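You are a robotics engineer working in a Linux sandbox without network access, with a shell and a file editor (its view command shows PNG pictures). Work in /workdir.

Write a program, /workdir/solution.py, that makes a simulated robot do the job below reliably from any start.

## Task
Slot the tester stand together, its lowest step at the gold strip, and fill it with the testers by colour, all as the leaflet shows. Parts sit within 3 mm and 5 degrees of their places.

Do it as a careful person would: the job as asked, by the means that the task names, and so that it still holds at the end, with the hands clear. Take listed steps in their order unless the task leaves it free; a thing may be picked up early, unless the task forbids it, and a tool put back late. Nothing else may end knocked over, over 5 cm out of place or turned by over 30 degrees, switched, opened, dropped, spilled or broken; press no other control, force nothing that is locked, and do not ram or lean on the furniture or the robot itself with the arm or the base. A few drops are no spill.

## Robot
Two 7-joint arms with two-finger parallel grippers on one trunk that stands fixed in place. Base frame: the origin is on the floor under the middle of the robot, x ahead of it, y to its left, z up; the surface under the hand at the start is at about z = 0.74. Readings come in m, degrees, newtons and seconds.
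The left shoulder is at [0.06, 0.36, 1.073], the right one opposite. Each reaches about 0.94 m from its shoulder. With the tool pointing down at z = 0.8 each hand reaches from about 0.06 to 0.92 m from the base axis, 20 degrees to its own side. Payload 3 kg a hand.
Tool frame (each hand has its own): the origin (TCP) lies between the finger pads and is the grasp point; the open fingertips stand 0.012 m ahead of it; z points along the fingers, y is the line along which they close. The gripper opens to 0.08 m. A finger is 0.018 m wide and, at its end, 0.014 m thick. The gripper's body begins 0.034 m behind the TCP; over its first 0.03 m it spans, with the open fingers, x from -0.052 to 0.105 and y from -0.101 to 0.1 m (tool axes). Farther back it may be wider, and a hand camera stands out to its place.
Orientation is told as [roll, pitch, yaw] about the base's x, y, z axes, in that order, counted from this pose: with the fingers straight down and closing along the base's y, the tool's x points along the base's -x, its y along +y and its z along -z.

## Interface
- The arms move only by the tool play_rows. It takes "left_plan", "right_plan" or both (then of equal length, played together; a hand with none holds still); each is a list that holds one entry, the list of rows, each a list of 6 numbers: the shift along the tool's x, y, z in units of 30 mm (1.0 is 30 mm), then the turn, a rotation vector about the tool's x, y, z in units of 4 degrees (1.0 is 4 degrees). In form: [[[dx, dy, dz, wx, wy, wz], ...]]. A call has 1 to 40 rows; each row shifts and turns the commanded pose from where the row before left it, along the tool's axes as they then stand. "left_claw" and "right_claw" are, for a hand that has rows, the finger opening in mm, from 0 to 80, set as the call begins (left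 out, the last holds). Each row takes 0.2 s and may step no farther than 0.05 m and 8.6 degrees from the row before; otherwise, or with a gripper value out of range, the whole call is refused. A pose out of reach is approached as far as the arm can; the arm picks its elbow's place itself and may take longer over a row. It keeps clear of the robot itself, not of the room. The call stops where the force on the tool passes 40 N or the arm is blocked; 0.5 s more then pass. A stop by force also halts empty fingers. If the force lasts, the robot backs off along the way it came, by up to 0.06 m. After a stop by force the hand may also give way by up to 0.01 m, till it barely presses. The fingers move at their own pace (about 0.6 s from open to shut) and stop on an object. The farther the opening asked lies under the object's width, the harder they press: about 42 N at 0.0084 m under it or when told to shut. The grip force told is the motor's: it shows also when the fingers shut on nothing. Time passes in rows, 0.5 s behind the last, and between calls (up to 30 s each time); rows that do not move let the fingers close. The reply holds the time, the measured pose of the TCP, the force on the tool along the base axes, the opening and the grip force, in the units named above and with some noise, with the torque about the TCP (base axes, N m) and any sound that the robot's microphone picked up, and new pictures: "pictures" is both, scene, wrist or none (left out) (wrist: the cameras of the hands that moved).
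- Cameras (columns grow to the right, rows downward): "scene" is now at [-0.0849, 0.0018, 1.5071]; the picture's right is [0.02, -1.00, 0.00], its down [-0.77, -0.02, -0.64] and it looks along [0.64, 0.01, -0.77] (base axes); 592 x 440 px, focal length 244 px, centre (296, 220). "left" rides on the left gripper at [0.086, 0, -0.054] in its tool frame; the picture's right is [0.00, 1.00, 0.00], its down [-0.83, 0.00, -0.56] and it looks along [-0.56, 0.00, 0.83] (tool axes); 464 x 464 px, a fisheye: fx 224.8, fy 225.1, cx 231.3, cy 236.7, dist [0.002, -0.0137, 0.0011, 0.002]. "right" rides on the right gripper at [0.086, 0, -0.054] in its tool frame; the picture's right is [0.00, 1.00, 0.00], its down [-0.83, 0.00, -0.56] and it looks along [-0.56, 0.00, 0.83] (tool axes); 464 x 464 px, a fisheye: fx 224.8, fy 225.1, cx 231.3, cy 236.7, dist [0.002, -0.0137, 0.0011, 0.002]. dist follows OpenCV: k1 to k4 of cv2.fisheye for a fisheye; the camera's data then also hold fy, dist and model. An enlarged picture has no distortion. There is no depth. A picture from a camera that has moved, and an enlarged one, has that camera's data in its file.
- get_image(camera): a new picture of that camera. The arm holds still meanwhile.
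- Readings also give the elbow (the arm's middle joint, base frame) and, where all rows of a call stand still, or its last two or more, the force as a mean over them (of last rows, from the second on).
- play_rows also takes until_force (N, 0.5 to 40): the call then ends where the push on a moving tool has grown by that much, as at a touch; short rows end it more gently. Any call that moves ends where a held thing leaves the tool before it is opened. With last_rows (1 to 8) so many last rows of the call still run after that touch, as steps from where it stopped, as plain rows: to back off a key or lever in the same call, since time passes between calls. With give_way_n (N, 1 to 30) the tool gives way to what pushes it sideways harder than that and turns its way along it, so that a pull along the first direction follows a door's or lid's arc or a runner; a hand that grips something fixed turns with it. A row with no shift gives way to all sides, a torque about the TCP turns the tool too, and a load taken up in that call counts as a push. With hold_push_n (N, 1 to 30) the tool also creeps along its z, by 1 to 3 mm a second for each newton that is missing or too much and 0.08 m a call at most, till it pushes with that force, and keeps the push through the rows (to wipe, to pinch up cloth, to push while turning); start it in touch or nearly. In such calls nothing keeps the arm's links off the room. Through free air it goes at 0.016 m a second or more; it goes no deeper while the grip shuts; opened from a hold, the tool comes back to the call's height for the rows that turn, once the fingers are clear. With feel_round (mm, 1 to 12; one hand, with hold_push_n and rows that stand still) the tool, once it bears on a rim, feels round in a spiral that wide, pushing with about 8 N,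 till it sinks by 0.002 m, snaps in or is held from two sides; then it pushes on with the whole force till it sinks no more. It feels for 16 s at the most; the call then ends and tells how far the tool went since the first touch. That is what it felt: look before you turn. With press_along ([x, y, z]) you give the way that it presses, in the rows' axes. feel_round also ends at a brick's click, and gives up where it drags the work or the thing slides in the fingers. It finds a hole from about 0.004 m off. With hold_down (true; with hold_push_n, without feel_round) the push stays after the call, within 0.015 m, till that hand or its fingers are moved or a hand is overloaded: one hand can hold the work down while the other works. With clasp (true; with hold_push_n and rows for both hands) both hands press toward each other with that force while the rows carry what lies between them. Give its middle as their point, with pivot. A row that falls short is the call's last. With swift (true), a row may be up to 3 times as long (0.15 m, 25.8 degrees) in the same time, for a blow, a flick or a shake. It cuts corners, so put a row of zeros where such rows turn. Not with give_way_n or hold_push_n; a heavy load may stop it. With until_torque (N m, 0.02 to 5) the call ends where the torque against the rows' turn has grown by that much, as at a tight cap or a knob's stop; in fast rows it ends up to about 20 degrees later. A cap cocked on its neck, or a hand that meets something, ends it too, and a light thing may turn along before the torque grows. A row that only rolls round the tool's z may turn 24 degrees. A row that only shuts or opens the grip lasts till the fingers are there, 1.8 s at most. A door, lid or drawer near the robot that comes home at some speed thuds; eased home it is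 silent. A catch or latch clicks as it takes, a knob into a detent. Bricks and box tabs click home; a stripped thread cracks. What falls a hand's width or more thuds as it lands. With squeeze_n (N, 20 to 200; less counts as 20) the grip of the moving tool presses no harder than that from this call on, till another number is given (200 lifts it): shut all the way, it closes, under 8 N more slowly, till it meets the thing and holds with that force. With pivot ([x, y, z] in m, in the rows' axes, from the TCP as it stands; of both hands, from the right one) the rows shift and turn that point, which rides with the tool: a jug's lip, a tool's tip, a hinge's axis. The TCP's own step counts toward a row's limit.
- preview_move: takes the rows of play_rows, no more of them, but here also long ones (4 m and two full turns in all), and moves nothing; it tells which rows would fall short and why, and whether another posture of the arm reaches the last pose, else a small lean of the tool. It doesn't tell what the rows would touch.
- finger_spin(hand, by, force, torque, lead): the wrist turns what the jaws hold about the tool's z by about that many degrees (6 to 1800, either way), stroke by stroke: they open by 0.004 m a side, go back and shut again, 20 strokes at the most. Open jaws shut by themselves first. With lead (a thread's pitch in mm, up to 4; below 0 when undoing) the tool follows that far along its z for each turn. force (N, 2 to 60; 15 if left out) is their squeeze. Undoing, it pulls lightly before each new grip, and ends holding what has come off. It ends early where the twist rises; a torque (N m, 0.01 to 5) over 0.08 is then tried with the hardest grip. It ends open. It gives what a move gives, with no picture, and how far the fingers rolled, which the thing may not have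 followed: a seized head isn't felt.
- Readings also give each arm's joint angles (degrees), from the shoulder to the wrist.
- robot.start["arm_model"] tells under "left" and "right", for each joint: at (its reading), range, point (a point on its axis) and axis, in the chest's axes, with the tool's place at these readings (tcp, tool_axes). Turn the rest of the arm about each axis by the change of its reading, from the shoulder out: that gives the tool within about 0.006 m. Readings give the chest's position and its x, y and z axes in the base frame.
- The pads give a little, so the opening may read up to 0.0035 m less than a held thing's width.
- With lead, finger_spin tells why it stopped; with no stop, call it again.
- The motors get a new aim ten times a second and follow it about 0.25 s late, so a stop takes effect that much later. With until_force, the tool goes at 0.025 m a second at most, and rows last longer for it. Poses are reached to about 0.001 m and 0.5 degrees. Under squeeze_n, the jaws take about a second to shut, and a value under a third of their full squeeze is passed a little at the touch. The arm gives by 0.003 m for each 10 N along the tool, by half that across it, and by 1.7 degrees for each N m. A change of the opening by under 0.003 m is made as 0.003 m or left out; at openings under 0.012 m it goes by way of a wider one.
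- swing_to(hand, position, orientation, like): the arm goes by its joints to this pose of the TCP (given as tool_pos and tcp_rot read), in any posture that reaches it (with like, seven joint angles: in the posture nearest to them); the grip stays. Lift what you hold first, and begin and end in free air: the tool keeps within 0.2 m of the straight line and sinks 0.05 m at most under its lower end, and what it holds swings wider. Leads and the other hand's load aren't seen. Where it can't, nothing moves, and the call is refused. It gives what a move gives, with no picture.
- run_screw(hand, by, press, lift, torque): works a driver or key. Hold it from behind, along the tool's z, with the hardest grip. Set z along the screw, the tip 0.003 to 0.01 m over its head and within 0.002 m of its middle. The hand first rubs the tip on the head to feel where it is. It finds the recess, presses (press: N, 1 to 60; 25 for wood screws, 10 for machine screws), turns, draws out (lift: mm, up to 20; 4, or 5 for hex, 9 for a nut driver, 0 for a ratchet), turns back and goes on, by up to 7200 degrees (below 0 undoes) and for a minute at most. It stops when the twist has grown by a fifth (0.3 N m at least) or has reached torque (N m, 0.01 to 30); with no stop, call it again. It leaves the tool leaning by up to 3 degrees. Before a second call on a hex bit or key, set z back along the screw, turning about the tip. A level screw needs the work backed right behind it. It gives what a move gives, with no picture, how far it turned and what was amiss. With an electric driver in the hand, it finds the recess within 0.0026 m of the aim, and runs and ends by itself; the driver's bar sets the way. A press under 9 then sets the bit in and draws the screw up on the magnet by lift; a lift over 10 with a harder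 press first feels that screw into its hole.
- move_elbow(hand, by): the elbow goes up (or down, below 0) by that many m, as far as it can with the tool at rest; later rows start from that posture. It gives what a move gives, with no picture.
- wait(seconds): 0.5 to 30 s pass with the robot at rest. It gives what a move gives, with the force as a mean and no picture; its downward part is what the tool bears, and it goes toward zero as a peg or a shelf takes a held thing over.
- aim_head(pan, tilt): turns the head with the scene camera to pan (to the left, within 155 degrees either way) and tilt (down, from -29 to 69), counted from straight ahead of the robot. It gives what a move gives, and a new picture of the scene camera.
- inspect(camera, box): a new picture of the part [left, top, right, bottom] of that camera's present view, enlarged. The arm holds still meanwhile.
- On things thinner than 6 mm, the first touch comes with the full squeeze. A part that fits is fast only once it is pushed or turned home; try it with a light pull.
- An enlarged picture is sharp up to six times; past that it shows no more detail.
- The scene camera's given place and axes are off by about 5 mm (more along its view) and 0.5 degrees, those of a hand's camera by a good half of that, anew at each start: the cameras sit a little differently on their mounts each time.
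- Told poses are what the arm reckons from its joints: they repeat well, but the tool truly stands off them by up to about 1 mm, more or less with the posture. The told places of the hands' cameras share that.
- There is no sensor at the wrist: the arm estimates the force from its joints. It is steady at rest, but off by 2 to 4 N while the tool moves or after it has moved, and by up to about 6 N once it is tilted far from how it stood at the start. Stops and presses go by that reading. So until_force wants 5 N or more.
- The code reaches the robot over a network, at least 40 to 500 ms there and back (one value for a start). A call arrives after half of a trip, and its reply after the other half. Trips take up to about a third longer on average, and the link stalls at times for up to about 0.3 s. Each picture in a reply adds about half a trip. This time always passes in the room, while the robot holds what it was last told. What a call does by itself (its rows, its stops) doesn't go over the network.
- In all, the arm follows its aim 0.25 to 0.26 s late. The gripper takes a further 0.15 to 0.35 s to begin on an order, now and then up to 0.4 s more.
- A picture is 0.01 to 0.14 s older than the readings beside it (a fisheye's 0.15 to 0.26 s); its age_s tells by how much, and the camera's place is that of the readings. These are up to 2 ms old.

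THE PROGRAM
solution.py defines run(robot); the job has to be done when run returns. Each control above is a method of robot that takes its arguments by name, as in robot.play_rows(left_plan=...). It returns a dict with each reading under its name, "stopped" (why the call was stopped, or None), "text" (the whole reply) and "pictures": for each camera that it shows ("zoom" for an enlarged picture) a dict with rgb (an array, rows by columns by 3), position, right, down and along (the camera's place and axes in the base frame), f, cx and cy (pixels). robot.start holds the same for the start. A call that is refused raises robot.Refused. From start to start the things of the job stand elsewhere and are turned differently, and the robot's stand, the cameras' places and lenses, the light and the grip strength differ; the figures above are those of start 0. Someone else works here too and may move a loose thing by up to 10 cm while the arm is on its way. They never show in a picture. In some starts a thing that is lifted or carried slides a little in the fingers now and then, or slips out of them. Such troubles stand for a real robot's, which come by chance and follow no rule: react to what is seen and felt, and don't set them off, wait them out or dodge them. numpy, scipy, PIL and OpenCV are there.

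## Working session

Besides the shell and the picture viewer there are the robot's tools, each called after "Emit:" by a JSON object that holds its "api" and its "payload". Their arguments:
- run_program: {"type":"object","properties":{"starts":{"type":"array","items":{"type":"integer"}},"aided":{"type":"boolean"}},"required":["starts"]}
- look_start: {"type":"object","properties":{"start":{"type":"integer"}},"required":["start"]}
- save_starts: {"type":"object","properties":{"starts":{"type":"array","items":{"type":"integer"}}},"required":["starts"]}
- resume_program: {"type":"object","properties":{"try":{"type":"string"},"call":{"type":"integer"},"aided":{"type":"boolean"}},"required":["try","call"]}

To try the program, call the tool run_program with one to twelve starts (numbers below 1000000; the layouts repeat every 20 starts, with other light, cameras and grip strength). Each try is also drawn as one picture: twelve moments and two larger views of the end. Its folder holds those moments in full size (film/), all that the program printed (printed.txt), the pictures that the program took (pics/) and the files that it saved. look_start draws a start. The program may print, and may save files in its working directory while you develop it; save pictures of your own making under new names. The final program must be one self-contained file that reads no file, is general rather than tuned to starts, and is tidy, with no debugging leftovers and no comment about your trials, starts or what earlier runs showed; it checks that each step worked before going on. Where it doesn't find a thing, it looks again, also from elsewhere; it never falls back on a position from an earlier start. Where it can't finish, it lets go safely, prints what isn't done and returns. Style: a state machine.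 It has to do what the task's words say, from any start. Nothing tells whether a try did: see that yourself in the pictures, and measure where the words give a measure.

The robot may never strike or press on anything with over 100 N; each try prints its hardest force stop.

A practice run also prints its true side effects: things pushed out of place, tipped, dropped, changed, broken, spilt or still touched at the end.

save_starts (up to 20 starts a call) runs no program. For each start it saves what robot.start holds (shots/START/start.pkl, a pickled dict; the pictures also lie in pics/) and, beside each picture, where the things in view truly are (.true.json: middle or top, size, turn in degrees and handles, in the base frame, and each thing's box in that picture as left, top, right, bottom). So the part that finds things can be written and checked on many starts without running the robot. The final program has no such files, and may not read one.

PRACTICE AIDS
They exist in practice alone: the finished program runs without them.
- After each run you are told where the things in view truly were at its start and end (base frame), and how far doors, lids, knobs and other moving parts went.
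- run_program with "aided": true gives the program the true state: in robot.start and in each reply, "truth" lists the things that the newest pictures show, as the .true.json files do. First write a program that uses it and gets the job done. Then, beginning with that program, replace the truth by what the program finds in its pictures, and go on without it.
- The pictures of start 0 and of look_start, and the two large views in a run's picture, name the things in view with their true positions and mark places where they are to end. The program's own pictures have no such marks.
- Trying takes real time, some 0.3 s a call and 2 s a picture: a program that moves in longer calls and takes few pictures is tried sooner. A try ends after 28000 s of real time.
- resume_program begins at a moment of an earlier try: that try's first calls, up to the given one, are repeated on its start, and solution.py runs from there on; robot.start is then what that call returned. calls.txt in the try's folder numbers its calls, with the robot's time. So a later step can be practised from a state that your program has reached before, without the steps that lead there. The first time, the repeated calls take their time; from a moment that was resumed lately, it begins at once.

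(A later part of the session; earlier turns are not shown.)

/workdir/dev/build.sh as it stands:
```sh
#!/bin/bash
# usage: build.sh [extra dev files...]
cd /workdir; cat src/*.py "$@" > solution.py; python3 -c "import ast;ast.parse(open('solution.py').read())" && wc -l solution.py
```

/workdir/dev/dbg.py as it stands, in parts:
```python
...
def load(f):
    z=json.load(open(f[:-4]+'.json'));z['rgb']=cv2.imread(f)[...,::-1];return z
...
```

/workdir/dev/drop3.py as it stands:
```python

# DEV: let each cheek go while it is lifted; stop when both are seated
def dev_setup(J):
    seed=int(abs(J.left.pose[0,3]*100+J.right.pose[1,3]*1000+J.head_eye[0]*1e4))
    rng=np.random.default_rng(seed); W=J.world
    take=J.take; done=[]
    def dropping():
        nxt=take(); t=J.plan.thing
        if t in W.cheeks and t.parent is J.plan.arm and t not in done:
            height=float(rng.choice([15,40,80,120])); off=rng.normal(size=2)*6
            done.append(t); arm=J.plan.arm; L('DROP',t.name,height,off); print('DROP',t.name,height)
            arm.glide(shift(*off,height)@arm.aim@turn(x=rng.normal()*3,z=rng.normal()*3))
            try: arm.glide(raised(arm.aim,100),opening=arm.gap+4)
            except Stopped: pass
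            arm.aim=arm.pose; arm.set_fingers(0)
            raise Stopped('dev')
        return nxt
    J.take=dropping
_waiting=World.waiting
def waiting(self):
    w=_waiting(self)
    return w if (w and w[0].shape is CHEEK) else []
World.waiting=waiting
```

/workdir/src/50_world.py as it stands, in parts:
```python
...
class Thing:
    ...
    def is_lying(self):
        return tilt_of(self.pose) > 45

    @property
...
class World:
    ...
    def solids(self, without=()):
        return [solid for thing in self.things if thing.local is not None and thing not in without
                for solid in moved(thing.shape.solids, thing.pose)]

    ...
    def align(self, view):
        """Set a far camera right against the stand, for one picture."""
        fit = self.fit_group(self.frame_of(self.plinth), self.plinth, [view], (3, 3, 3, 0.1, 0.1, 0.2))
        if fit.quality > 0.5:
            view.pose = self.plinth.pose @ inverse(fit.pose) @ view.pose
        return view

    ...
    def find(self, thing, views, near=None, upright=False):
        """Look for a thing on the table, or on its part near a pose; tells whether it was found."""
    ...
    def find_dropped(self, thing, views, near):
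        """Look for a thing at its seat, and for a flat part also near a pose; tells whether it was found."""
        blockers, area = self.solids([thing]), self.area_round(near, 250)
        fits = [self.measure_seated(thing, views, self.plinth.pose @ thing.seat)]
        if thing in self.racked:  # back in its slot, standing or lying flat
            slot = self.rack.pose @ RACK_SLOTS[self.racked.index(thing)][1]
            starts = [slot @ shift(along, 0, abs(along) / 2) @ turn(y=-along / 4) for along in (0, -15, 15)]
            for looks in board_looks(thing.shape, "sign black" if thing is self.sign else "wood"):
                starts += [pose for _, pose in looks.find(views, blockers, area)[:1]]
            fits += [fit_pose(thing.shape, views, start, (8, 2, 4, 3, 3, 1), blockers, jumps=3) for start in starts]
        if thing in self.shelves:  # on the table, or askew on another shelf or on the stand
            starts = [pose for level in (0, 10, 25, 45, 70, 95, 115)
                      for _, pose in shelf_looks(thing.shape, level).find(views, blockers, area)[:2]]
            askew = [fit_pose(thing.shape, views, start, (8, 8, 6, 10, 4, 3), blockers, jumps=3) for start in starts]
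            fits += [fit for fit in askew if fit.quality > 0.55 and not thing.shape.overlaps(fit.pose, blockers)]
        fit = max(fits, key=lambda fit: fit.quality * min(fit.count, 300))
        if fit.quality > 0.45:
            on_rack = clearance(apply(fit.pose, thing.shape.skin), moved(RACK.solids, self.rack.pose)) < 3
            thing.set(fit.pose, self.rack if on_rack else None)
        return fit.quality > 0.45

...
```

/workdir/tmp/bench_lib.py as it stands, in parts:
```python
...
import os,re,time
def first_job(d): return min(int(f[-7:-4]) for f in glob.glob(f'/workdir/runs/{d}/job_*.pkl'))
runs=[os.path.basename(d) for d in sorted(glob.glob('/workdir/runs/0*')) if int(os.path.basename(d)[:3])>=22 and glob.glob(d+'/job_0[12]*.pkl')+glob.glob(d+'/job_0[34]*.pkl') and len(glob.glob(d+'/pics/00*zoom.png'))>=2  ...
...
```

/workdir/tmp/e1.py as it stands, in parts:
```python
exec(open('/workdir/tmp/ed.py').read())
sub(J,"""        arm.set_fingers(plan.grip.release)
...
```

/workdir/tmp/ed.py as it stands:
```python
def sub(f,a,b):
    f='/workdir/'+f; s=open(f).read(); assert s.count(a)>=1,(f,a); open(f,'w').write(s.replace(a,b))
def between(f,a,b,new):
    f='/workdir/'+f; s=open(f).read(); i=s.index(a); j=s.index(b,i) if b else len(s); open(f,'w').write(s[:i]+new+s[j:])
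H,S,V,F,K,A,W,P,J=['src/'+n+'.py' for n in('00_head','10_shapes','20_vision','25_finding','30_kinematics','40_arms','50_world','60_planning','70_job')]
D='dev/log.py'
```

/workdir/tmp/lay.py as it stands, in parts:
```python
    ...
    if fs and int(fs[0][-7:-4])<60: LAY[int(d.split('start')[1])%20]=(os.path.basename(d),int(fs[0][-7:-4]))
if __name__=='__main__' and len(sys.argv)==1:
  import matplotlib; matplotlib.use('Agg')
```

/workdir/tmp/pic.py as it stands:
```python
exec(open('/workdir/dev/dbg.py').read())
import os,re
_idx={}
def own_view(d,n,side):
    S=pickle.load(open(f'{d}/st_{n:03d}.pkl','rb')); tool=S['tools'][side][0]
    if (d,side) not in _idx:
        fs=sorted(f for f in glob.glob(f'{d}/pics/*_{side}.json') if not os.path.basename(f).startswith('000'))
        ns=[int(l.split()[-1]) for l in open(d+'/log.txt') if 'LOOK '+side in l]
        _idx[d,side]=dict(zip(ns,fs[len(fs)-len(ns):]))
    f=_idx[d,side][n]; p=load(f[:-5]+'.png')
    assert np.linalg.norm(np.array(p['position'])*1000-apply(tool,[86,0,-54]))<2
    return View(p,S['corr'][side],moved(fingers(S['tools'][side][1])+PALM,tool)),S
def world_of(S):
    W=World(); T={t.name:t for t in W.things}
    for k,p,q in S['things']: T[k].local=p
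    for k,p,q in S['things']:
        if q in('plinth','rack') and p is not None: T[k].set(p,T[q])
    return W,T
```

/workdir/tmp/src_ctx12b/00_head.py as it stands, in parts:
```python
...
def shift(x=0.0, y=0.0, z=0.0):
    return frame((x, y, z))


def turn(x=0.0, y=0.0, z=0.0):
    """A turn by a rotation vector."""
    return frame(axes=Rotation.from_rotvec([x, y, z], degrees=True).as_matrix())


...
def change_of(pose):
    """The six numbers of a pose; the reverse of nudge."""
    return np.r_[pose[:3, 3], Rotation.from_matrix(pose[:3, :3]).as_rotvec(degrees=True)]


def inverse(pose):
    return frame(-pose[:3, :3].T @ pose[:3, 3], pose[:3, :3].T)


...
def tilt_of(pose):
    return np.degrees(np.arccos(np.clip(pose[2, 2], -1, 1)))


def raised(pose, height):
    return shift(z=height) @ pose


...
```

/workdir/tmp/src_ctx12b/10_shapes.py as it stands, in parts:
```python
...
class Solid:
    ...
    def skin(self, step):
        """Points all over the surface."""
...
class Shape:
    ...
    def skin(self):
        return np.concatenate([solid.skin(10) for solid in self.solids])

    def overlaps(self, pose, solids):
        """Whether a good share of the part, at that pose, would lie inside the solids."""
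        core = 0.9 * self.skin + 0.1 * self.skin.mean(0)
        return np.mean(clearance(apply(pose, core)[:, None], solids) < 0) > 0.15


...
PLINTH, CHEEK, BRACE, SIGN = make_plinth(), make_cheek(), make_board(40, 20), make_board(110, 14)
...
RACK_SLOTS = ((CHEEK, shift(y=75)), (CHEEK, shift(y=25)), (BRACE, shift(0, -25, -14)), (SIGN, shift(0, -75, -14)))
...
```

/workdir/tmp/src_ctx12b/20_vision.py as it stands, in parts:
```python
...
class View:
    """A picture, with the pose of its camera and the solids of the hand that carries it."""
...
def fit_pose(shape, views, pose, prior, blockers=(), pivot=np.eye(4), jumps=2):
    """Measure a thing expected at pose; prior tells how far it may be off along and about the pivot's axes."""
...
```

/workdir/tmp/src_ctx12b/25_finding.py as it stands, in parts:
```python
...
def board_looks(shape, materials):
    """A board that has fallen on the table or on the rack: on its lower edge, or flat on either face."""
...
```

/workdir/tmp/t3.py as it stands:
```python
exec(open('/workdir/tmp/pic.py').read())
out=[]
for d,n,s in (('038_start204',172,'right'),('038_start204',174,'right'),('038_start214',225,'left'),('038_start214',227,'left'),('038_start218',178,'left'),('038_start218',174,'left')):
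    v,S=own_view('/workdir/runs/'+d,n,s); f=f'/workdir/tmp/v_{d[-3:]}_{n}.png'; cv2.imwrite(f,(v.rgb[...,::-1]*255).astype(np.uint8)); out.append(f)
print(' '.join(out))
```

View /workdir/tmp/m.png

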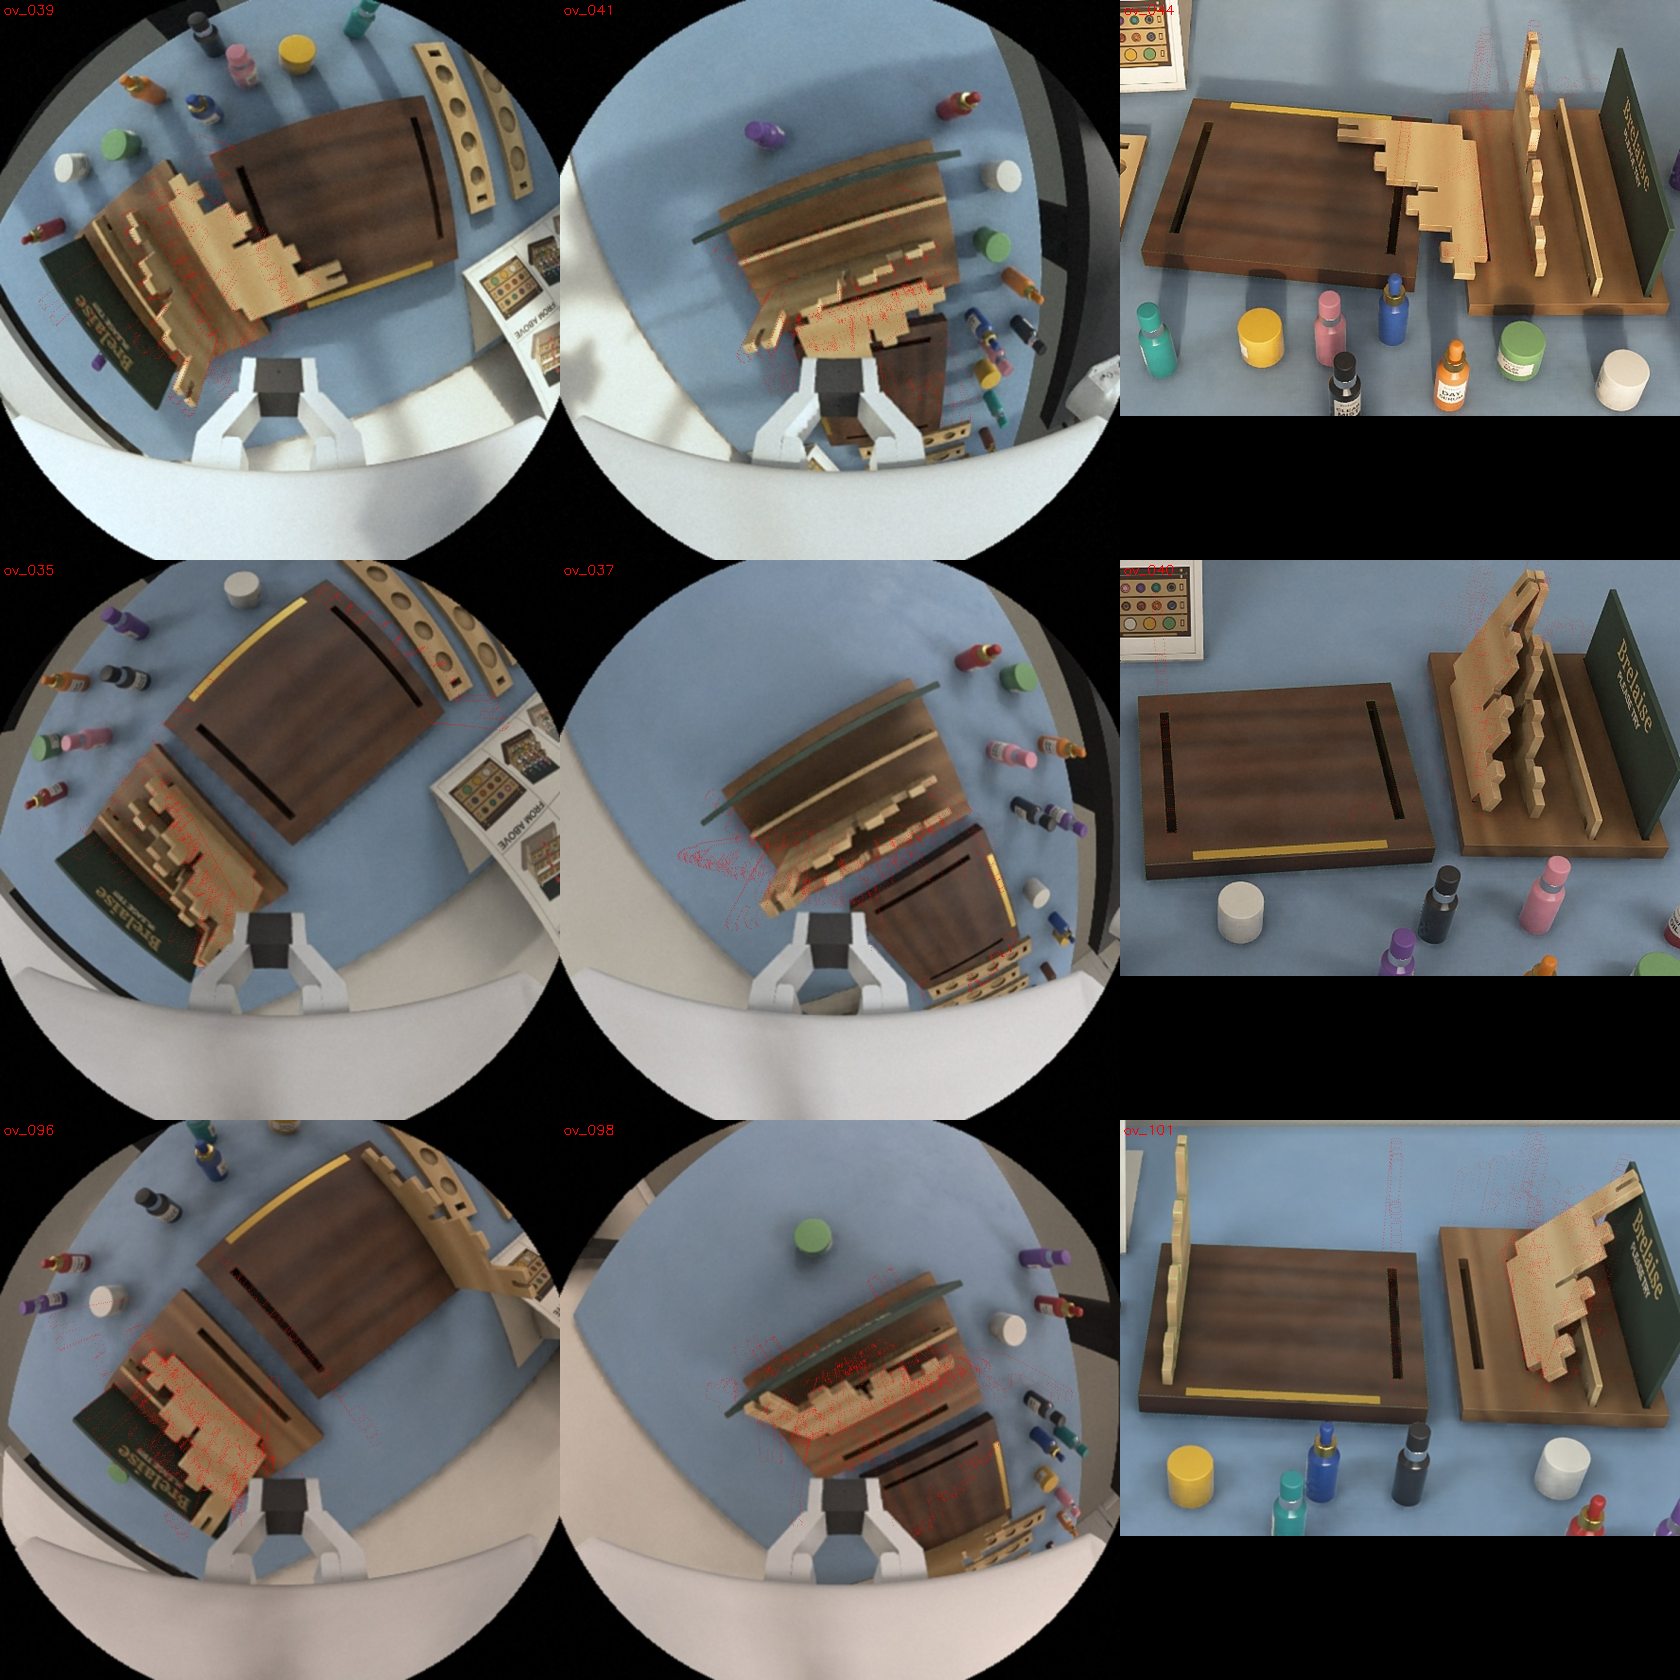

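```bash
cd /workdir; cat > tmp/drop_off.py <<'E'
exec(open('/workdir/tmp/pic.py').read())
import time
np.set_printoptions(precision=1,suppress=True,linewidth=200)
def cases(pattern):
    for d in sorted(glob.glob('/workdir/runs/'+pattern)):
        lines=open(d+'/log.txt').read().split('\n'); looks=[]; fresh=False; zooms=sorted(glob.glob(d+'/pics/*_zoom.png'))
        for i,l in enumerate(lines):
            w=l.split()
            if 'STATE search' in l: fresh=True
            if 'LOOK' in l: looks.append((int(w[-1]),w[-2]))
            if 'DROPPED' in l and fresh:
                fresh=False; name=' '.join(w[3:5])
                vs=[own_view(d,n,s) for n,s in looks[-2:]]; S=vs[-1][1]; W,T=world_of(S)
                job=pickle.load(open(sorted(f for f in glob.glob(d+'/job_*.pkl') if int(f[-7:-4])<=looks[-1][0])[-1],'rb')); W.table=job['table']
                last=int(os.path.basename(_idx[d,looks[-1][1]][looks[-1][0]])[:3])
                z=next(f for f in zooms if int(os.path.basename(f)[:3])>last)
                t=T[name]; t.lost_at=job['lost'][name][0]; t.grip=t.grips[0]
                yield os.path.basename(d),looks[-1][0],W,t,[v for v,_ in vs]+[W.align(View(load(z),S['scene']))],' '.join(w[5:])
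if __name__=='__main__':
    for d,n,W,t,views,was in cases(sys.argv[1]):
        if t not in W.racked: continue
        t0=time.time(); r=W.find_dropped(t,views,t.lost_at)
        q=fit_pose(t.shape,views,t.pose,(0,)*6,W.solids([t]),jumps=0) if r else None
        print(d,n,t.name,'was',was,'| now',r and change_of(t.pose),r and 'q %.2f %d'%(q.quality,q.count),'%.1fs'%(time.time()-t0),flush=True)
E
python3 - <<'E'
exec(open('/workdir/tmp/ed.py').read())
between(W,"        if thing in self.racked:  # back in its slot","        if thing in self.shelves:  # on the table",'''        if thing in self.racked:  # back in its slot, toppled beside it, or standing or lying flat elsewhere
            slot = self.rack.pose @ RACK_SLOTS[self.racked.index(thing)][1]
            foot = shift(z=thing.shape.skin[:, 2].min())
            starts = [slot @ shift(along, 0, abs(along) / 2) @ turn(y=-along / 4) for along in (0, -15, 15)]
            for looks in board_looks(thing.shape, "sign black" if thing is self.sign else "wood"):
                starts += [pose for _, pose in looks.find(views, blockers, area)[:1]]
            fits += [fit_pose(thing.shape, views, start, (8, 2, 4, 3, 3, 1), blockers, jumps=3) for start in starts]
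            toppled = [raised(slot @ foot, 16) @ turn(x=roll) @ inverse(foot) for roll in range(-90, 91, 9)]
            toppled = [fit_pose(thing.shape, views, start, (8, 8, 6, 4, 2, 2), blockers, foot, jumps=3) for start in toppled]
            fits += [fit_pose(thing.shape, views, fit.pose, (3, 3, 3, 2, 2, 2), blockers)
                     for fit in sorted(toppled, key=lambda fit: -fit.quality)[:4]]
''')
sub(W,"            fits += [fit for fit in askew if fit.quality > 0.55 and not thing.shape.overlaps(fit.pose, blockers)]\n        fit = max(fits, key=lambda fit: fit.quality * min(fit.count, 300))",
"            fits += [fit for fit in askew if fit.quality > 0.55]\n        fits = fits[:1] + [fit for fit in fits[1:] if not thing.shape.overlaps(fit.pose, blockers)]\n        fit = max(fits, key=lambda fit: fit.quality * min(fit.count, 300))")
E
python3 tmp/drop_off.py '043_*'
```

```text
Traceback (most recent call last):
  File "/workdir/tmp/drop_off.py", line 22, in <module>
    t0=time.time(); r=W.find_dropped(t,views,t.lost_at)
                      ~~~~~~~~~~~~~~^^^^^^^^^^^^^^^^^^^
  File "<string>", line 1264, in find_dropped
  File "<string>", line 1162, in area_round
TypeError: 'NoneType' object is not subscriptable
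```

```bash
cd /workdir; sed -i "s/t.lost_at=job\['lost'\]\[name\]\[0\]/t.lost_at=job['lost'][name][0]; t.lost_at=W.rack.pose if t.lost_at is None else t.lost_at/" tmp/drop_off.py; python3 tmp/drop_off.py '043_*'
```

```text
043_start0 36 left cheek was True [ 638.2 -188.7 773.9 -0.1 -0.1 -2.6] | now [ 638.2 -188.7  773.9   -0.1   -0.1   -2.6] q 0.70 902 7.7s
043_start0 81 right cheek was True [ 637.1 -234. 775.5 -0.2 -0. -0. ] | now [ 637.1 -234.   775.5   -0.2   -0.    -0. ] q 0.74 855 7.9s
043_start11 40 left cheek was True [569.5 -91.2 772.1 -0. -0.1 -1.3] | now [569.5 -91.2 772.1  -0.   -0.1  -1.3] q 0.58 938 8.3s
043_start11 85 right cheek was True [ 575.3 -137.7 774.6 -0.1 -0. -4.2] | now [ 575.3 -137.7  774.6   -0.1   -0.    -4.2] q 0.70 1004 8.5s
043_start12 38 left cheek was True [ 727.2 -235.1 765.7 -84.2 1.4 -2.2] | now [ 727.2 -235.1  765.7  -84.2    1.4   -2.2] q 0.74 895 9.5s
043_start12 98 right cheek was False | now [ 722.4 -299.5  770.3   46.5    0.1   -2.9] q 0.69 979 8.1s
043_start12 149 right cheek was False | now [ 722.5 -299.5  770.2   46.4    0.1   -2.9] q 0.69 979 9.5s
043_start12 200 right cheek was False | now [ 722.5 -299.5  770.2   46.4    0.1   -2.9] q 0.69 973 9.7s
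043_start2 37 left cheek was True [ 591.6 -171.4 774.9 -0.3 -0.5 0.2] | now [ 591.6 -171.4  774.9   -0.3   -0.5    0.2] q 0.68 965 8.4s
043_start2 84 right cheek was True [ 594.2 -240.2 774.9 -0.3 -0.3 3.3] | now [ 594.1 -240.2  774.9   -0.2   -0.2    3.4] q 0.71 892 9.0s
043_start3 41 left cheek was False | now [ 579.6 -122.8  766.2  -84.9   -0.3   -1.3] q 0.76 871 8.6s
043_start4 37 left cheek was False | now [ 632.4 -268.8  769.3   21.    -0.3   -1.4] q 0.66 791 8.9s
043_start4 88 left cheek was False | now [ 632.3 -268.8  769.4   21.    -0.3   -1.4] q 0.67 789 8.3s
043_start4 139 left cheek was False | now [ 632.3 -268.8  769.3   21.1   -0.3   -1.4] q 0.67 789 8.6s
043_start5 38 left cheek was True [ 605.3 -193.5 774.2 -0.3 -0.1 2.9] | now [ 605.3 -193.5  774.2   -0.3   -0.1    2.9] q 0.76 957 8.3s
043_start5 85 right cheek was True [ 618.3 -246.3 765. -86.8 -3.2 3.1] | now [ 618.3 -246.3  765.   -86.7   -3.2    3.1] q 0.75 971 9.8s
043_start8 37 left cheek was True [ 606.4 -218. 774.2 -0. -0.2 -3.8] | now [ 606.4 -218.   774.2   -0.    -0.2   -3.8] q 0.72 927 9.4s
043_start8 82 right cheek was True [ 591.6 -279.4 757.9 0.5 1.2 -1.9] | now [ 591.6 -279.4  757.9    0.5    1.2   -1.9] q 0.56 767 8.9s
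```

```bash
cd /workdir; python3 - <<'E'
exec(open('/workdir/tmp/ed.py').read())
sub(W,'''        return tilt_of(self.pose) > 45
''','''        """Whether it is on its side; a cheek that leans on something has to be taken in the same way."""
        return tilt_of(self.pose) > (10 if self.shape is CHEEK else 45)
''')
E
dev/build.sh dev/log.py dev/drop3.py
```

```text
2191 solution.py
```

Emit:
{"api": "run_program", "payload": {"starts": [3,4,12,14,15,17,18,19], "aided": true}}

```text
start 3: the program ran to its end; ended at 330 s after 159 calls; force stops 0; side effects: none; picture: runs/044_start3/film.png
truly, at the start (base frame, m): stand plinth middle [0.606, 0.054, 0.753], turned 82.0 degrees; stepped cheek middle [0.585, -0.135, 0.82], turned 0.0 degrees; stepped cheek middle [0.585, -0.185, 0.82], turned 0.0 degrees; cross brace middle [0.585, -0.235, 0.766], turned 0.0 degrees; header sign middle [0.585, -0.285, 0.801], turned 0.0 degrees; tester pot middle [0.366, -0.243, 0.76], turned 164.0 degrees; tester pot middle [0.414, 0.079, 0.76], turned 178.0 degrees; tester pot middle [0.397, -0.157, 0.76], turned -120.0 degrees; pot shelf middle [0.578, 0.356, 0.746], turned -2.0 degrees; tester dropper middle [0.402, 0.309, 0.784], turned -134.0 degrees; tester dropper middle [0.412, -0.337, 0.784], turned -33.0 degrees; tester dropper middle [0.361, -0.091, 0.784], turned -93.0 degrees; tester dropper middle [0.431, -0.042, 0.784], turned 69.0 degrees; bottle shelf middle [0.566, 0.257, 0.746], turned -4.0 degrees; tester spray middle [0.409, 0.016, 0.784], turned 133.0 degrees; tester spray middle [0.624, -0.36, 0.784], turned -44.0 degrees
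truly, at the end (base frame, m): stand plinth middle [0.607, 0.054, 0.753], turned 82.0 degrees; stepped cheek middle [0.588, -0.053, 0.826], turned 173.0 degrees; stepped cheek middle [0.616, 0.162, 0.826], turned 172.0 degrees; cross brace middle [0.585, -0.235, 0.766], turned 0.0 degrees; header sign middle [0.585, -0.285, 0.801], turned 0.0 degrees; tester pot middle [0.366, -0.243, 0.76], turned 164.0 degrees; tester pot middle [0.414, 0.079, 0.76], turned 178.0 degrees; tester pot middle [0.397, -0.157, 0.76], turned -120.0 degrees; pot shelf middle [0.578, 0.356, 0.746], turned -2.0 degrees; tester dropper middle [0.402, 0.309, 0.784], turned -134.0 degrees; tester dropper middle [0.412, -0.337, 0.784], turned -33.0 degrees; tester dropper middle [0.361, -0.091, 0.784], turned -93.0 degrees; tester dropper middle [0.431, -0.042, 0.784], turned 69.0 degrees; bottle shelf middle [0.566, 0.257, 0.746], turned -4.0 degrees; tester spray middle [0.409, 0.016, 0.784], turned 133.0 degrees; tester spray middle [0.624, -0.36, 0.784], turned -44.0 degrees
DROP left cheek 15.0
DROP right cheek 40.0
Not done: cross brace, pot shelf, middle shelf, top shelf, header sign, pink spray, purple spray, teal spray, black spray, brown dropper, red dropper, orange dropper, blue dropper, white pot, yellow pot, green pot

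start 4: the program ran to its end; ended at 154 s after 85 calls; force stops 0; side effects: none; picture: runs/044_start4/film.png
truly, at the start (base frame, m): stand plinth middle [0.592, -0.071, 0.753], turned -86.0 degrees; stepped cheek middle [0.632, -0.265, 0.82], turned -1.0 degrees; stepped cheek middle [0.631, -0.315, 0.82], turned -1.0 degrees; cross brace middle [0.629, -0.365, 0.766], turned -1.0 degrees; header sign middle [0.628, -0.415, 0.801], turned -1.0 degrees; tester pot middle [0.422, -0.031, 0.76], turned 132.0 degrees; tester pot middle [0.355, 0.161, 0.76], turned -76.0 degrees; tester pot middle [0.347, -0.376, 0.76], turned 179.0 degrees; pot shelf middle [0.604, 0.214, 0.746], turned 0.0 degrees; tester dropper middle [0.401, 0.284, 0.784], turned -179.0 degrees; tester dropper middle [0.407, -0.422, 0.784], turned -167.0 degrees; tester dropper middle [0.33, -0.268, 0.784], turned 80.0 degrees; tester dropper middle [0.373, 0.098, 0.784], turned -157.0 degrees; bottle shelf middle [0.567, 0.128, 0.746], turned -2.0 degrees; tester spray middle [0.424, -0.296, 0.784], turned 43.0 degrees; tester spray middle [0.353, -0.158, 0.784], turned 22.0 degrees
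truly, at the end (base frame, m): stand plinth middle [0.592, -0.071, 0.753], turned -86.0 degrees; stepped cheek middle [0.59, 0.037, 0.826], turned 4.0 degrees; stepped cheek middle [0.637, -0.376, 0.813], turned 6.0 degrees; cross brace middle [0.629, -0.365, 0.766], turned -1.0 degrees; header sign middle [0.628, -0.419, 0.801], turned -1.0 degrees; tester pot middle [0.422, -0.031, 0.76], turned 132.0 degrees; tester pot middle [0.355, 0.161, 0.76], turned -76.0 degrees; tester pot middle [0.347, -0.376, 0.76], turned 179.0 degrees; pot shelf middle [0.604, 0.214, 0.746], turned 0.0 degrees; tester dropper middle [0.401, 0.284, 0.784], turned -179.0 degrees; tester dropper middle [0.407, -0.422, 0.784], turned -167.0 degrees; tester dropper middle [0.33, -0.268, 0.784], turned 80.0 degrees; tester dropper middle [0.373, 0.098, 0.784], turned -157.0 degrees; bottle shelf middle [0.567, 0.128, 0.746], turned -2.0 degrees; tester spray middle [0.424, -0.296, 0.784], turned 43.0 degrees; tester spray middle [0.353, -0.158, 0.784], turned 22.0 degrees
DROP left cheek 120.0
DROP right cheek 15.0
Not done: right cheek, cross brace, pot shelf, middle shelf, top shelf, header sign, pink spray, purple spray, teal spray, black spray, brown dropper, red dropper, orange dropper, blue dropper, white pot, yellow pot, green pot

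start 12: the program ran to its end; ended at 355 s after 128 calls; force stops 0; side effects: none; picture: runs/044_start12/film.png
truly, at the start (base frame, m): stand plinth middle [0.711, -0.055, 0.753], turned -94.0 degrees; stepped cheek middle [0.73, -0.243, 0.82], turned -2.0 degrees; stepped cheek middle [0.728, -0.293, 0.82], turned -2.0 degrees; cross brace middle [0.726, -0.343, 0.766], turned -2.0 degrees; header sign middle [0.724, -0.393, 0.801], turned -2.0 degrees; tester pot middle [0.524, -0.293, 0.76], turned 112.0 degrees; tester pot middle [0.514, 0.035, 0.76], turned 54.0 degrees; tester pot middle [0.684, -0.507, 0.76], turned -111.0 degrees; pot shelf middle [0.685, 0.255, 0.746], turned 0.0 degrees; tester dropper middle [0.5, 0.396, 0.784], turned -51.0 degrees; tester dropper middle [0.437, -0.289, 0.784], turned 110.0 degrees; tester dropper middle [0.463, 0.254, 0.784], turned -34.0 degrees; tester dropper middle [0.514, -0.08, 0.784], turned 135.0 degrees; bottle shelf middle [0.642, 0.162, 0.746], turned -10.0 degrees; tester spray middle [0.47, 0.142, 0.784], turned 156.0 degrees; tester spray middle [0.433, -0.36, 0.784], turned 166.0 degrees
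truly, at the end (base frame, m): stand plinth middle [0.711, -0.055, 0.753], turned -94.0 degrees; stepped cheek middle [0.723, 0.053, 0.826], turned -3.0 degrees; stepped cheek middle [0.719, -0.354, 0.813], turned 7.0 degrees; cross brace middle [0.726, -0.344, 0.766], turned -2.0 degrees; header sign middle [0.724, -0.397, 0.801], turned -2.0 degrees; tester pot middle [0.524, -0.293, 0.76], turned 112.0 degrees; tester pot middle [0.514, 0.035, 0.76], turned 54.0 degrees; tester pot middle [0.684, -0.507, 0.76], turned -111.0 degrees; pot shelf middle [0.685, 0.255, 0.746], turned 0.0 degrees; tester dropper middle [0.5, 0.396, 0.784], turned -51.0 degrees; tester dropper middle [0.437, -0.289, 0.784], turned 110.0 degrees; tester dropper middle [0.463, 0.254, 0.784], turned -34.0 degrees; tester dropper middle [0.514, -0.08, 0.784], turned 135.0 degrees; bottle shelf middle [0.642, 0.162, 0.746], turned -10.0 degrees; tester spray middle [0.47, 0.142, 0.784], turned 156.0 degrees; tester spray middle [0.433, -0.36, 0.784], turned 166.0 degrees
DROP left cheek 40.0
DROP right cheek 40.0
Not done: right cheek, cross brace, pot shelf, middle shelf, top shelf, header sign, pink spray, purple spray, teal spray, black spray, brown dropper, red dropper, orange dropper, blue dropper, white pot, yellow pot, green pot

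start 14: the program ran to its end; ended at 183 s after 90 calls; force stops 0; side effects: none; picture: runs/044_start14/film.png
truly, at the start (base frame, m): stand plinth middle [0.649, -0.038, 0.753], turned -92.0 degrees; stepped cheek middle [0.65, -0.238, 0.82], turned 6.0 degrees; stepped cheek middle [0.655, -0.288, 0.82], turned 6.0 degrees; cross brace middle [0.66, -0.338, 0.766], turned 6.0 degrees; header sign middle [0.665, -0.388, 0.801], turned 6.0 degrees; tester pot middle [0.461, -0.042, 0.76], turned -29.0 degrees; tester pot middle [0.484, 0.047, 0.76], turned -168.0 degrees; tester pot middle [0.411, -0.292, 0.76], turned -173.0 degrees; pot shelf middle [0.611, 0.235, 0.746], turned 10.0 degrees; tester dropper middle [0.433, 0.419, 0.784], turned -33.0 degrees; tester dropper middle [0.44, -0.413, 0.784], turned 98.0 degrees; tester dropper middle [0.447, 0.126, 0.784], turned -22.0 degrees; tester dropper middle [0.398, -0.003, 0.784], turned -102.0 degrees; bottle shelf middle [0.652, 0.144, 0.746], turned 0.0 degrees; tester spray middle [0.632, 0.437, 0.784], turned 58.0 degrees; tester spray middle [0.437, -0.208, 0.784], turned -48.0 degrees
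truly, at the end (base frame, m): stand plinth middle [0.649, -0.038, 0.753], turned -92.0 degrees; stepped cheek middle [0.61, -0.576, 0.814], turned 0.0 degrees; stepped cheek middle [0.655, -0.288, 0.82], turned 6.0 degrees; cross brace middle [0.66, -0.338, 0.766], turned 6.0 degrees; header sign middle [0.665, -0.391, 0.801], turned 6.0 degrees; tester pot middle [0.461, -0.042, 0.76], turned -29.0 degrees; tester pot middle [0.484, 0.047, 0.76], turned -168.0 degrees; tester pot middle [0.411, -0.292, 0.76], turned -173.0 degrees; pot shelf middle [0.611, 0.235, 0.746], turned 10.0 degrees; tester dropper middle [0.433, 0.419, 0.784], turned -33.0 degrees; tester dropper middle [0.44, -0.413, 0.784], turned 98.0 degrees; tester dropper middle [0.447, 0.126, 0.784], turned -22.0 degrees; tester dropper middle [0.398, -0.003, 0.784], turned -102.0 degrees; bottle shelf middle [0.652, 0.144, 0.746], turned 0.0 degrees; tester spray middle [0.632, 0.437, 0.784], turned 58.0 degrees; tester spray middle [0.437, -0.208, 0.784], turned -48.0 degrees
DROP left cheek 40.0
Not done: left cheek, right cheek, cross brace, pot shelf, middle shelf, top shelf, header sign, pink spray, purple spray, teal spray, black spray, brown dropper, red dropper, orange dropper, blue dropper, white pot, yellow pot, green pot

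start 15: the program ran to its end; ended at 315 s after 137 calls; force stops 0; side effects: stand cheek is still touched; stand cheek is still touched; picture: runs/044_start15/film.png
truly, at the start (base frame, m): stand plinth middle [0.504, -0.08, 0.753], turned 2.0 degrees; stepped cheek middle [0.505, -0.282, 0.82], turned -17.0 degrees; stepped cheek middle [0.49, -0.329, 0.82], turned -17.0 degrees; cross brace middle [0.476, -0.377, 0.766], turned -17.0 degrees; header sign middle [0.461, -0.425, 0.801], turned -17.0 degrees; tester pot middle [0.253, -0.436, 0.76], turned -91.0 degrees; tester pot middle [0.346, 0.42, 0.76], turned -59.0 degrees; tester pot middle [0.309, -0.031, 0.76], turned -87.0 degrees; pot shelf middle [0.468, 0.262, 0.746], turned 0.0 degrees; tester dropper middle [0.242, 0.158, 0.784], turned -177.0 degrees; tester dropper middle [0.234, -0.135, 0.784], turned 7.0 degrees; tester dropper middle [0.315, 0.054, 0.784], turned 140.0 degrees; tester dropper middle [0.481, 0.084, 0.784], turned -7.0 degrees; bottle shelf middle [0.485, 0.17, 0.746], turned 0.0 degrees; tester spray middle [0.311, -0.147, 0.784], turned 138.0 degrees; tester spray middle [0.242, -0.274, 0.784], turned -106.0 degrees
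truly, at the end (base frame, m): stand plinth middle [0.504, -0.08, 0.753], turned 2.0 degrees; stepped cheek middle [0.625, -0.602, 0.869], turned 1.0 degrees; stepped cheek middle [0.49, -0.328, 0.822], turned -17.0 degrees; cross brace middle [0.476, -0.377, 0.766], turned -17.0 degrees; header sign middle [0.461, -0.425, 0.801], turned -17.0 degrees; tester pot middle [0.253, -0.436, 0.76], turned -91.0 degrees; tester pot middle [0.346, 0.42, 0.76], turned -59.0 degrees; tester pot middle [0.309, -0.031, 0.76], turned -87.0 degrees; pot shelf middle [0.468, 0.262, 0.746], turned 0.0 degrees; tester dropper middle [0.242, 0.158, 0.784], turned -177.0 degrees; tester dropper middle [0.234, -0.135, 0.784], turned 7.0 degrees; tester dropper middle [0.315, 0.054, 0.784], turned 140.0 degrees; tester dropper middle [0.481, 0.084, 0.784], turned -7.0 degrees; bottle shelf middle [0.485, 0.17, 0.746], turned 0.0 degrees; tester spray middle [0.311, -0.147, 0.784], turned 138.0 degrees; tester spray middle [0.242, -0.274, 0.784], turned -106.0 degrees
DROP left cheek 40.0
Not done: left cheek, right cheek, cross brace, pot shelf, middle shelf, top shelf, header sign, pink spray, purple spray, teal spray, black spray, brown dropper, red dropper, orange dropper, blue dropper, white pot, yellow pot, green pot

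start 17: the program ran to its end; ended at 150 s after 84 calls; force stops 0; side effects: none; picture: runs/044_start17/film.png
truly, at the start (base frame, m): stand plinth middle [0.503, -0.039, 0.753], turned -94.0 degrees; stepped cheek middle [0.602, -0.226, 0.82], turned -1.0 degrees; stepped cheek middle [0.601, -0.276, 0.82], turned -1.0 degrees; cross brace middle [0.6, -0.326, 0.766], turned -1.0 degrees; header sign middle [0.6, -0.376, 0.801], turned -1.0 degrees; tester pot middle [0.328, -0.224, 0.76], turned 41.0 degrees; tester pot middle [0.268, 0.221, 0.76], turned 18.0 degrees; tester pot middle [0.354, -0.375, 0.76], turned -47.0 degrees; pot shelf middle [0.471, 0.265, 0.746], turned 3.0 degrees; tester dropper middle [0.29, 0.123, 0.784], turned 20.0 degrees; tester dropper middle [0.387, -0.3, 0.784], turned 150.0 degrees; tester dropper middle [0.295, 0.35, 0.784], turned -6.0 degrees; tester dropper middle [0.258, -0.144, 0.784], turned 39.0 degrees; bottle shelf middle [0.471, 0.184, 0.746], turned 0.0 degrees; tester spray middle [0.291, -0.043, 0.784], turned -90.0 degrees; tester spray middle [0.341, -0.445, 0.784], turned -4.0 degrees
truly, at the end (base frame, m): stand plinth middle [0.503, -0.039, 0.753], turned -94.0 degrees; stepped cheek middle [0.515, 0.069, 0.826], turned -4.0 degrees; stepped cheek middle [0.611, -0.338, 0.814], turned 3.0 degrees; cross brace middle [0.6, -0.326, 0.766], turned -1.0 degrees; header sign middle [0.6, -0.38, 0.801], turned -1.0 degrees; tester pot middle [0.328, -0.224, 0.76], turned 41.0 degrees; tester pot middle [0.268, 0.221, 0.76], turned 18.0 degrees; tester pot middle [0.354, -0.375, 0.76], turned -47.0 degrees; pot shelf middle [0.471, 0.265, 0.746], turned 3.0 degrees; tester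 dropper middle [0.29, 0.123, 0.784], turned 20.0 degrees; tester dropper middle [0.387, -0.3, 0.784], turned 150.0 degrees; tester dropper middle [0.295, 0.35, 0.784], turned -6.0 degrees; tester dropper middle [0.258, -0.144, 0.784], turned 39.0 degrees; bottle shelf middle [0.471, 0.184, 0.746], turned 0.0 degrees; tester spray middle [0.291, -0.043, 0.784], turned -90.0 degrees; tester spray middle [0.341, -0.445, 0.784], turned -4.0 degrees
DROP left cheek 80.0
DROP right cheek 40.0
Not done: right cheek, cross brace, pot shelf, middle shelf, top shelf, header sign, pink spray, purple spray, teal spray, black spray, brown dropper, red dropper, orange dropper, blue dropper, white pot, yellow pot, green pot

start 18: the program ran to its end; ended at 243 s after 139 calls; force stops 0; side effects: stand cheek is still touched; stand sign is still touched; picture: runs/044_start18/film.png
truly, at the start (base frame, m): stand plinth middle [0.611, 0.053, 0.753], turned -91.0 degrees; stepped cheek middle [0.599, -0.161, 0.82], turned 5.0 degrees; stepped cheek middle [0.603, -0.211, 0.82], turned 5.0 degrees; cross brace middle [0.607, -0.261, 0.766], turned 5.0 degrees; header sign middle [0.612, -0.31, 0.801], turned 5.0 degrees; tester pot middle [0.379, -0.019, 0.76], turned -38.0 degrees; tester pot middle [0.425, 0.202, 0.76], turned -33.0 degrees; tester pot middle [0.393, -0.205, 0.76], turned -125.0 degrees; pot shelf middle [0.603, 0.349, 0.746], turned 2.0 degrees; tester dropper middle [0.358, 0.268, 0.784], turned 36.0 degrees; tester dropper middle [0.458, -0.38, 0.784], turned 132.0 degrees; tester dropper middle [0.425, 0.341, 0.784], turned 88.0 degrees; tester dropper middle [0.374, -0.113, 0.784], turned 41.0 degrees; bottle shelf middle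 [0.613, 0.259, 0.746], turned 0.0 degrees; tester spray middle [0.441, 0.28, 0.784], turned 103.0 degrees; tester spray middle [0.37, 0.127, 0.784], turned 140.0 degrees
truly, at the end (base frame, m): stand plinth middle [0.611, 0.053, 0.753], turned -91.0 degrees; stepped cheek middle [0.622, -0.525, 0.852], turned -1.0 degrees; stepped cheek middle [0.603, -0.211, 0.82], turned 5.0 degrees; cross brace middle [0.607, -0.261, 0.766], turned 5.0 degrees; header sign middle [0.612, -0.313, 0.801], turned 5.0 degrees; tester pot middle [0.379, -0.019, 0.76], turned -38.0 degrees; tester pot middle [0.425, 0.202, 0.76], turned -33.0 degrees; tester pot middle [0.393, -0.205, 0.76], turned -125.0 degrees; pot shelf middle [0.603, 0.349, 0.746], turned 2.0 degrees; tester dropper middle [0.358, 0.268, 0.784], turned 36.0 degrees; tester dropper middle [0.458, -0.38, 0.784], turned 132.0 degrees; tester dropper middle [0.425, 0.341, 0.784], turned 88.0 degrees; tester dropper middle [0.374, -0.113, 0.784], turned 41.0 degrees; bottle shelf middle [0.613, 0.259, 0.746], turned 0.0 degrees; tester spray middle [0.441, 0.28, 0.784], turned 103.0 degrees; tester spray middle [0.37, 0.127, 0.784], turned 140.0 degrees
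DROP left cheek 80.0
Not done: left cheek, right cheek, cross brace, pot shelf, middle shelf, top shelf, header sign, pink spray, purple spray, teal spray, black spray, brown dropper, red dropper, orange dropper, blue dropper, white pot, yellow pot, green pot

start 19: the program ran to its end; ended at 93 s after 39 calls; force stops 0; side effects: none; picture: runs/044_start19/film.png
truly, at the start (base frame, m): stand plinth middle [0.615, -0.019, 0.753], turned -174.0 degrees; stepped cheek middle [0.666, -0.229, 0.82], turned -14.0 degrees; stepped cheek middle [0.654, -0.277, 0.82], turned -14.0 degrees; cross brace middle [0.641, -0.326, 0.766], turned -14.0 degrees; header sign middle [0.629, -0.374, 0.801], turned -14.0 degrees; tester pot middle [0.398, -0.136, 0.76], turned 6.0 degrees; tester pot middle [0.416, 0.016, 0.76], turned -90.0 degrees; tester pot middle [0.342, -0.062, 0.76], turned -79.0 degrees; pot shelf middle [0.559, 0.32, 0.746], turned -2.0 degrees; tester dropper middle [0.401, 0.388, 0.784], turned 81.0 degrees; tester dropper middle [0.352, -0.405, 0.784], turned -149.0 degrees; tester dropper middle [0.402, 0.45, 0.784], turned -168.0 degrees; tester dropper middle [0.423, -0.278, 0.784], turned -61.0 degrees; bottle shelf middle [0.556, 0.221, 0.746], turned 3.0 degrees; tester spray middle [0.399, 0.125, 0.784], turned -10.0 degrees; tester spray middle [0.349, 0.201, 0.784], turned 22.0 degrees
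truly, at the end (base frame, m): stand plinth middle [0.615, -0.019, 0.753], turned -174.0 degrees; stepped cheek middle [0.682, -0.155, 0.756], turned -13.0 degrees; stepped cheek middle [0.654, -0.277, 0.82], turned -14.0 degrees; cross brace middle [0.641, -0.326, 0.766], turned -14.0 degrees; header sign middle [0.629, -0.374, 0.801], turned -14.0 degrees; tester pot middle [0.398, -0.136, 0.76], turned 6.0 degrees; tester pot middle [0.416, 0.016, 0.76], turned -90.0 degrees; tester pot middle [0.342, -0.062, 0.76], turned -79.0 degrees; pot shelf middle [0.559, 0.32, 0.746], turned -2.0 degrees; tester dropper middle [0.401, 0.388, 0.784], turned 81.0 degrees; tester dropper middle [0.352, -0.405, 0.784], turned -149.0 degrees; tester dropper middle [0.402, 0.45, 0.784], turned -168.0 degrees; tester dropper middle [0.423, -0.278, 0.784], turned -61.0 degrees; bottle shelf middle [0.556, 0.221, 0.746], turned 3.0 degrees; tester spray middle [0.399, 0.125, 0.784], turned -10.0 degrees; tester spray middle [0.349, 0.201, 0.784], turned 22.0 degrees
DROP left cheek 15.0
Not done: left cheek, right cheek, cross brace, pot shelf, middle shelf, top shelf, header sign, pink spray, purple spray, teal spray, black spray, brown dropper, red dropper, orange dropper, blue dropper, white pot, yellow pot, green pot
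```

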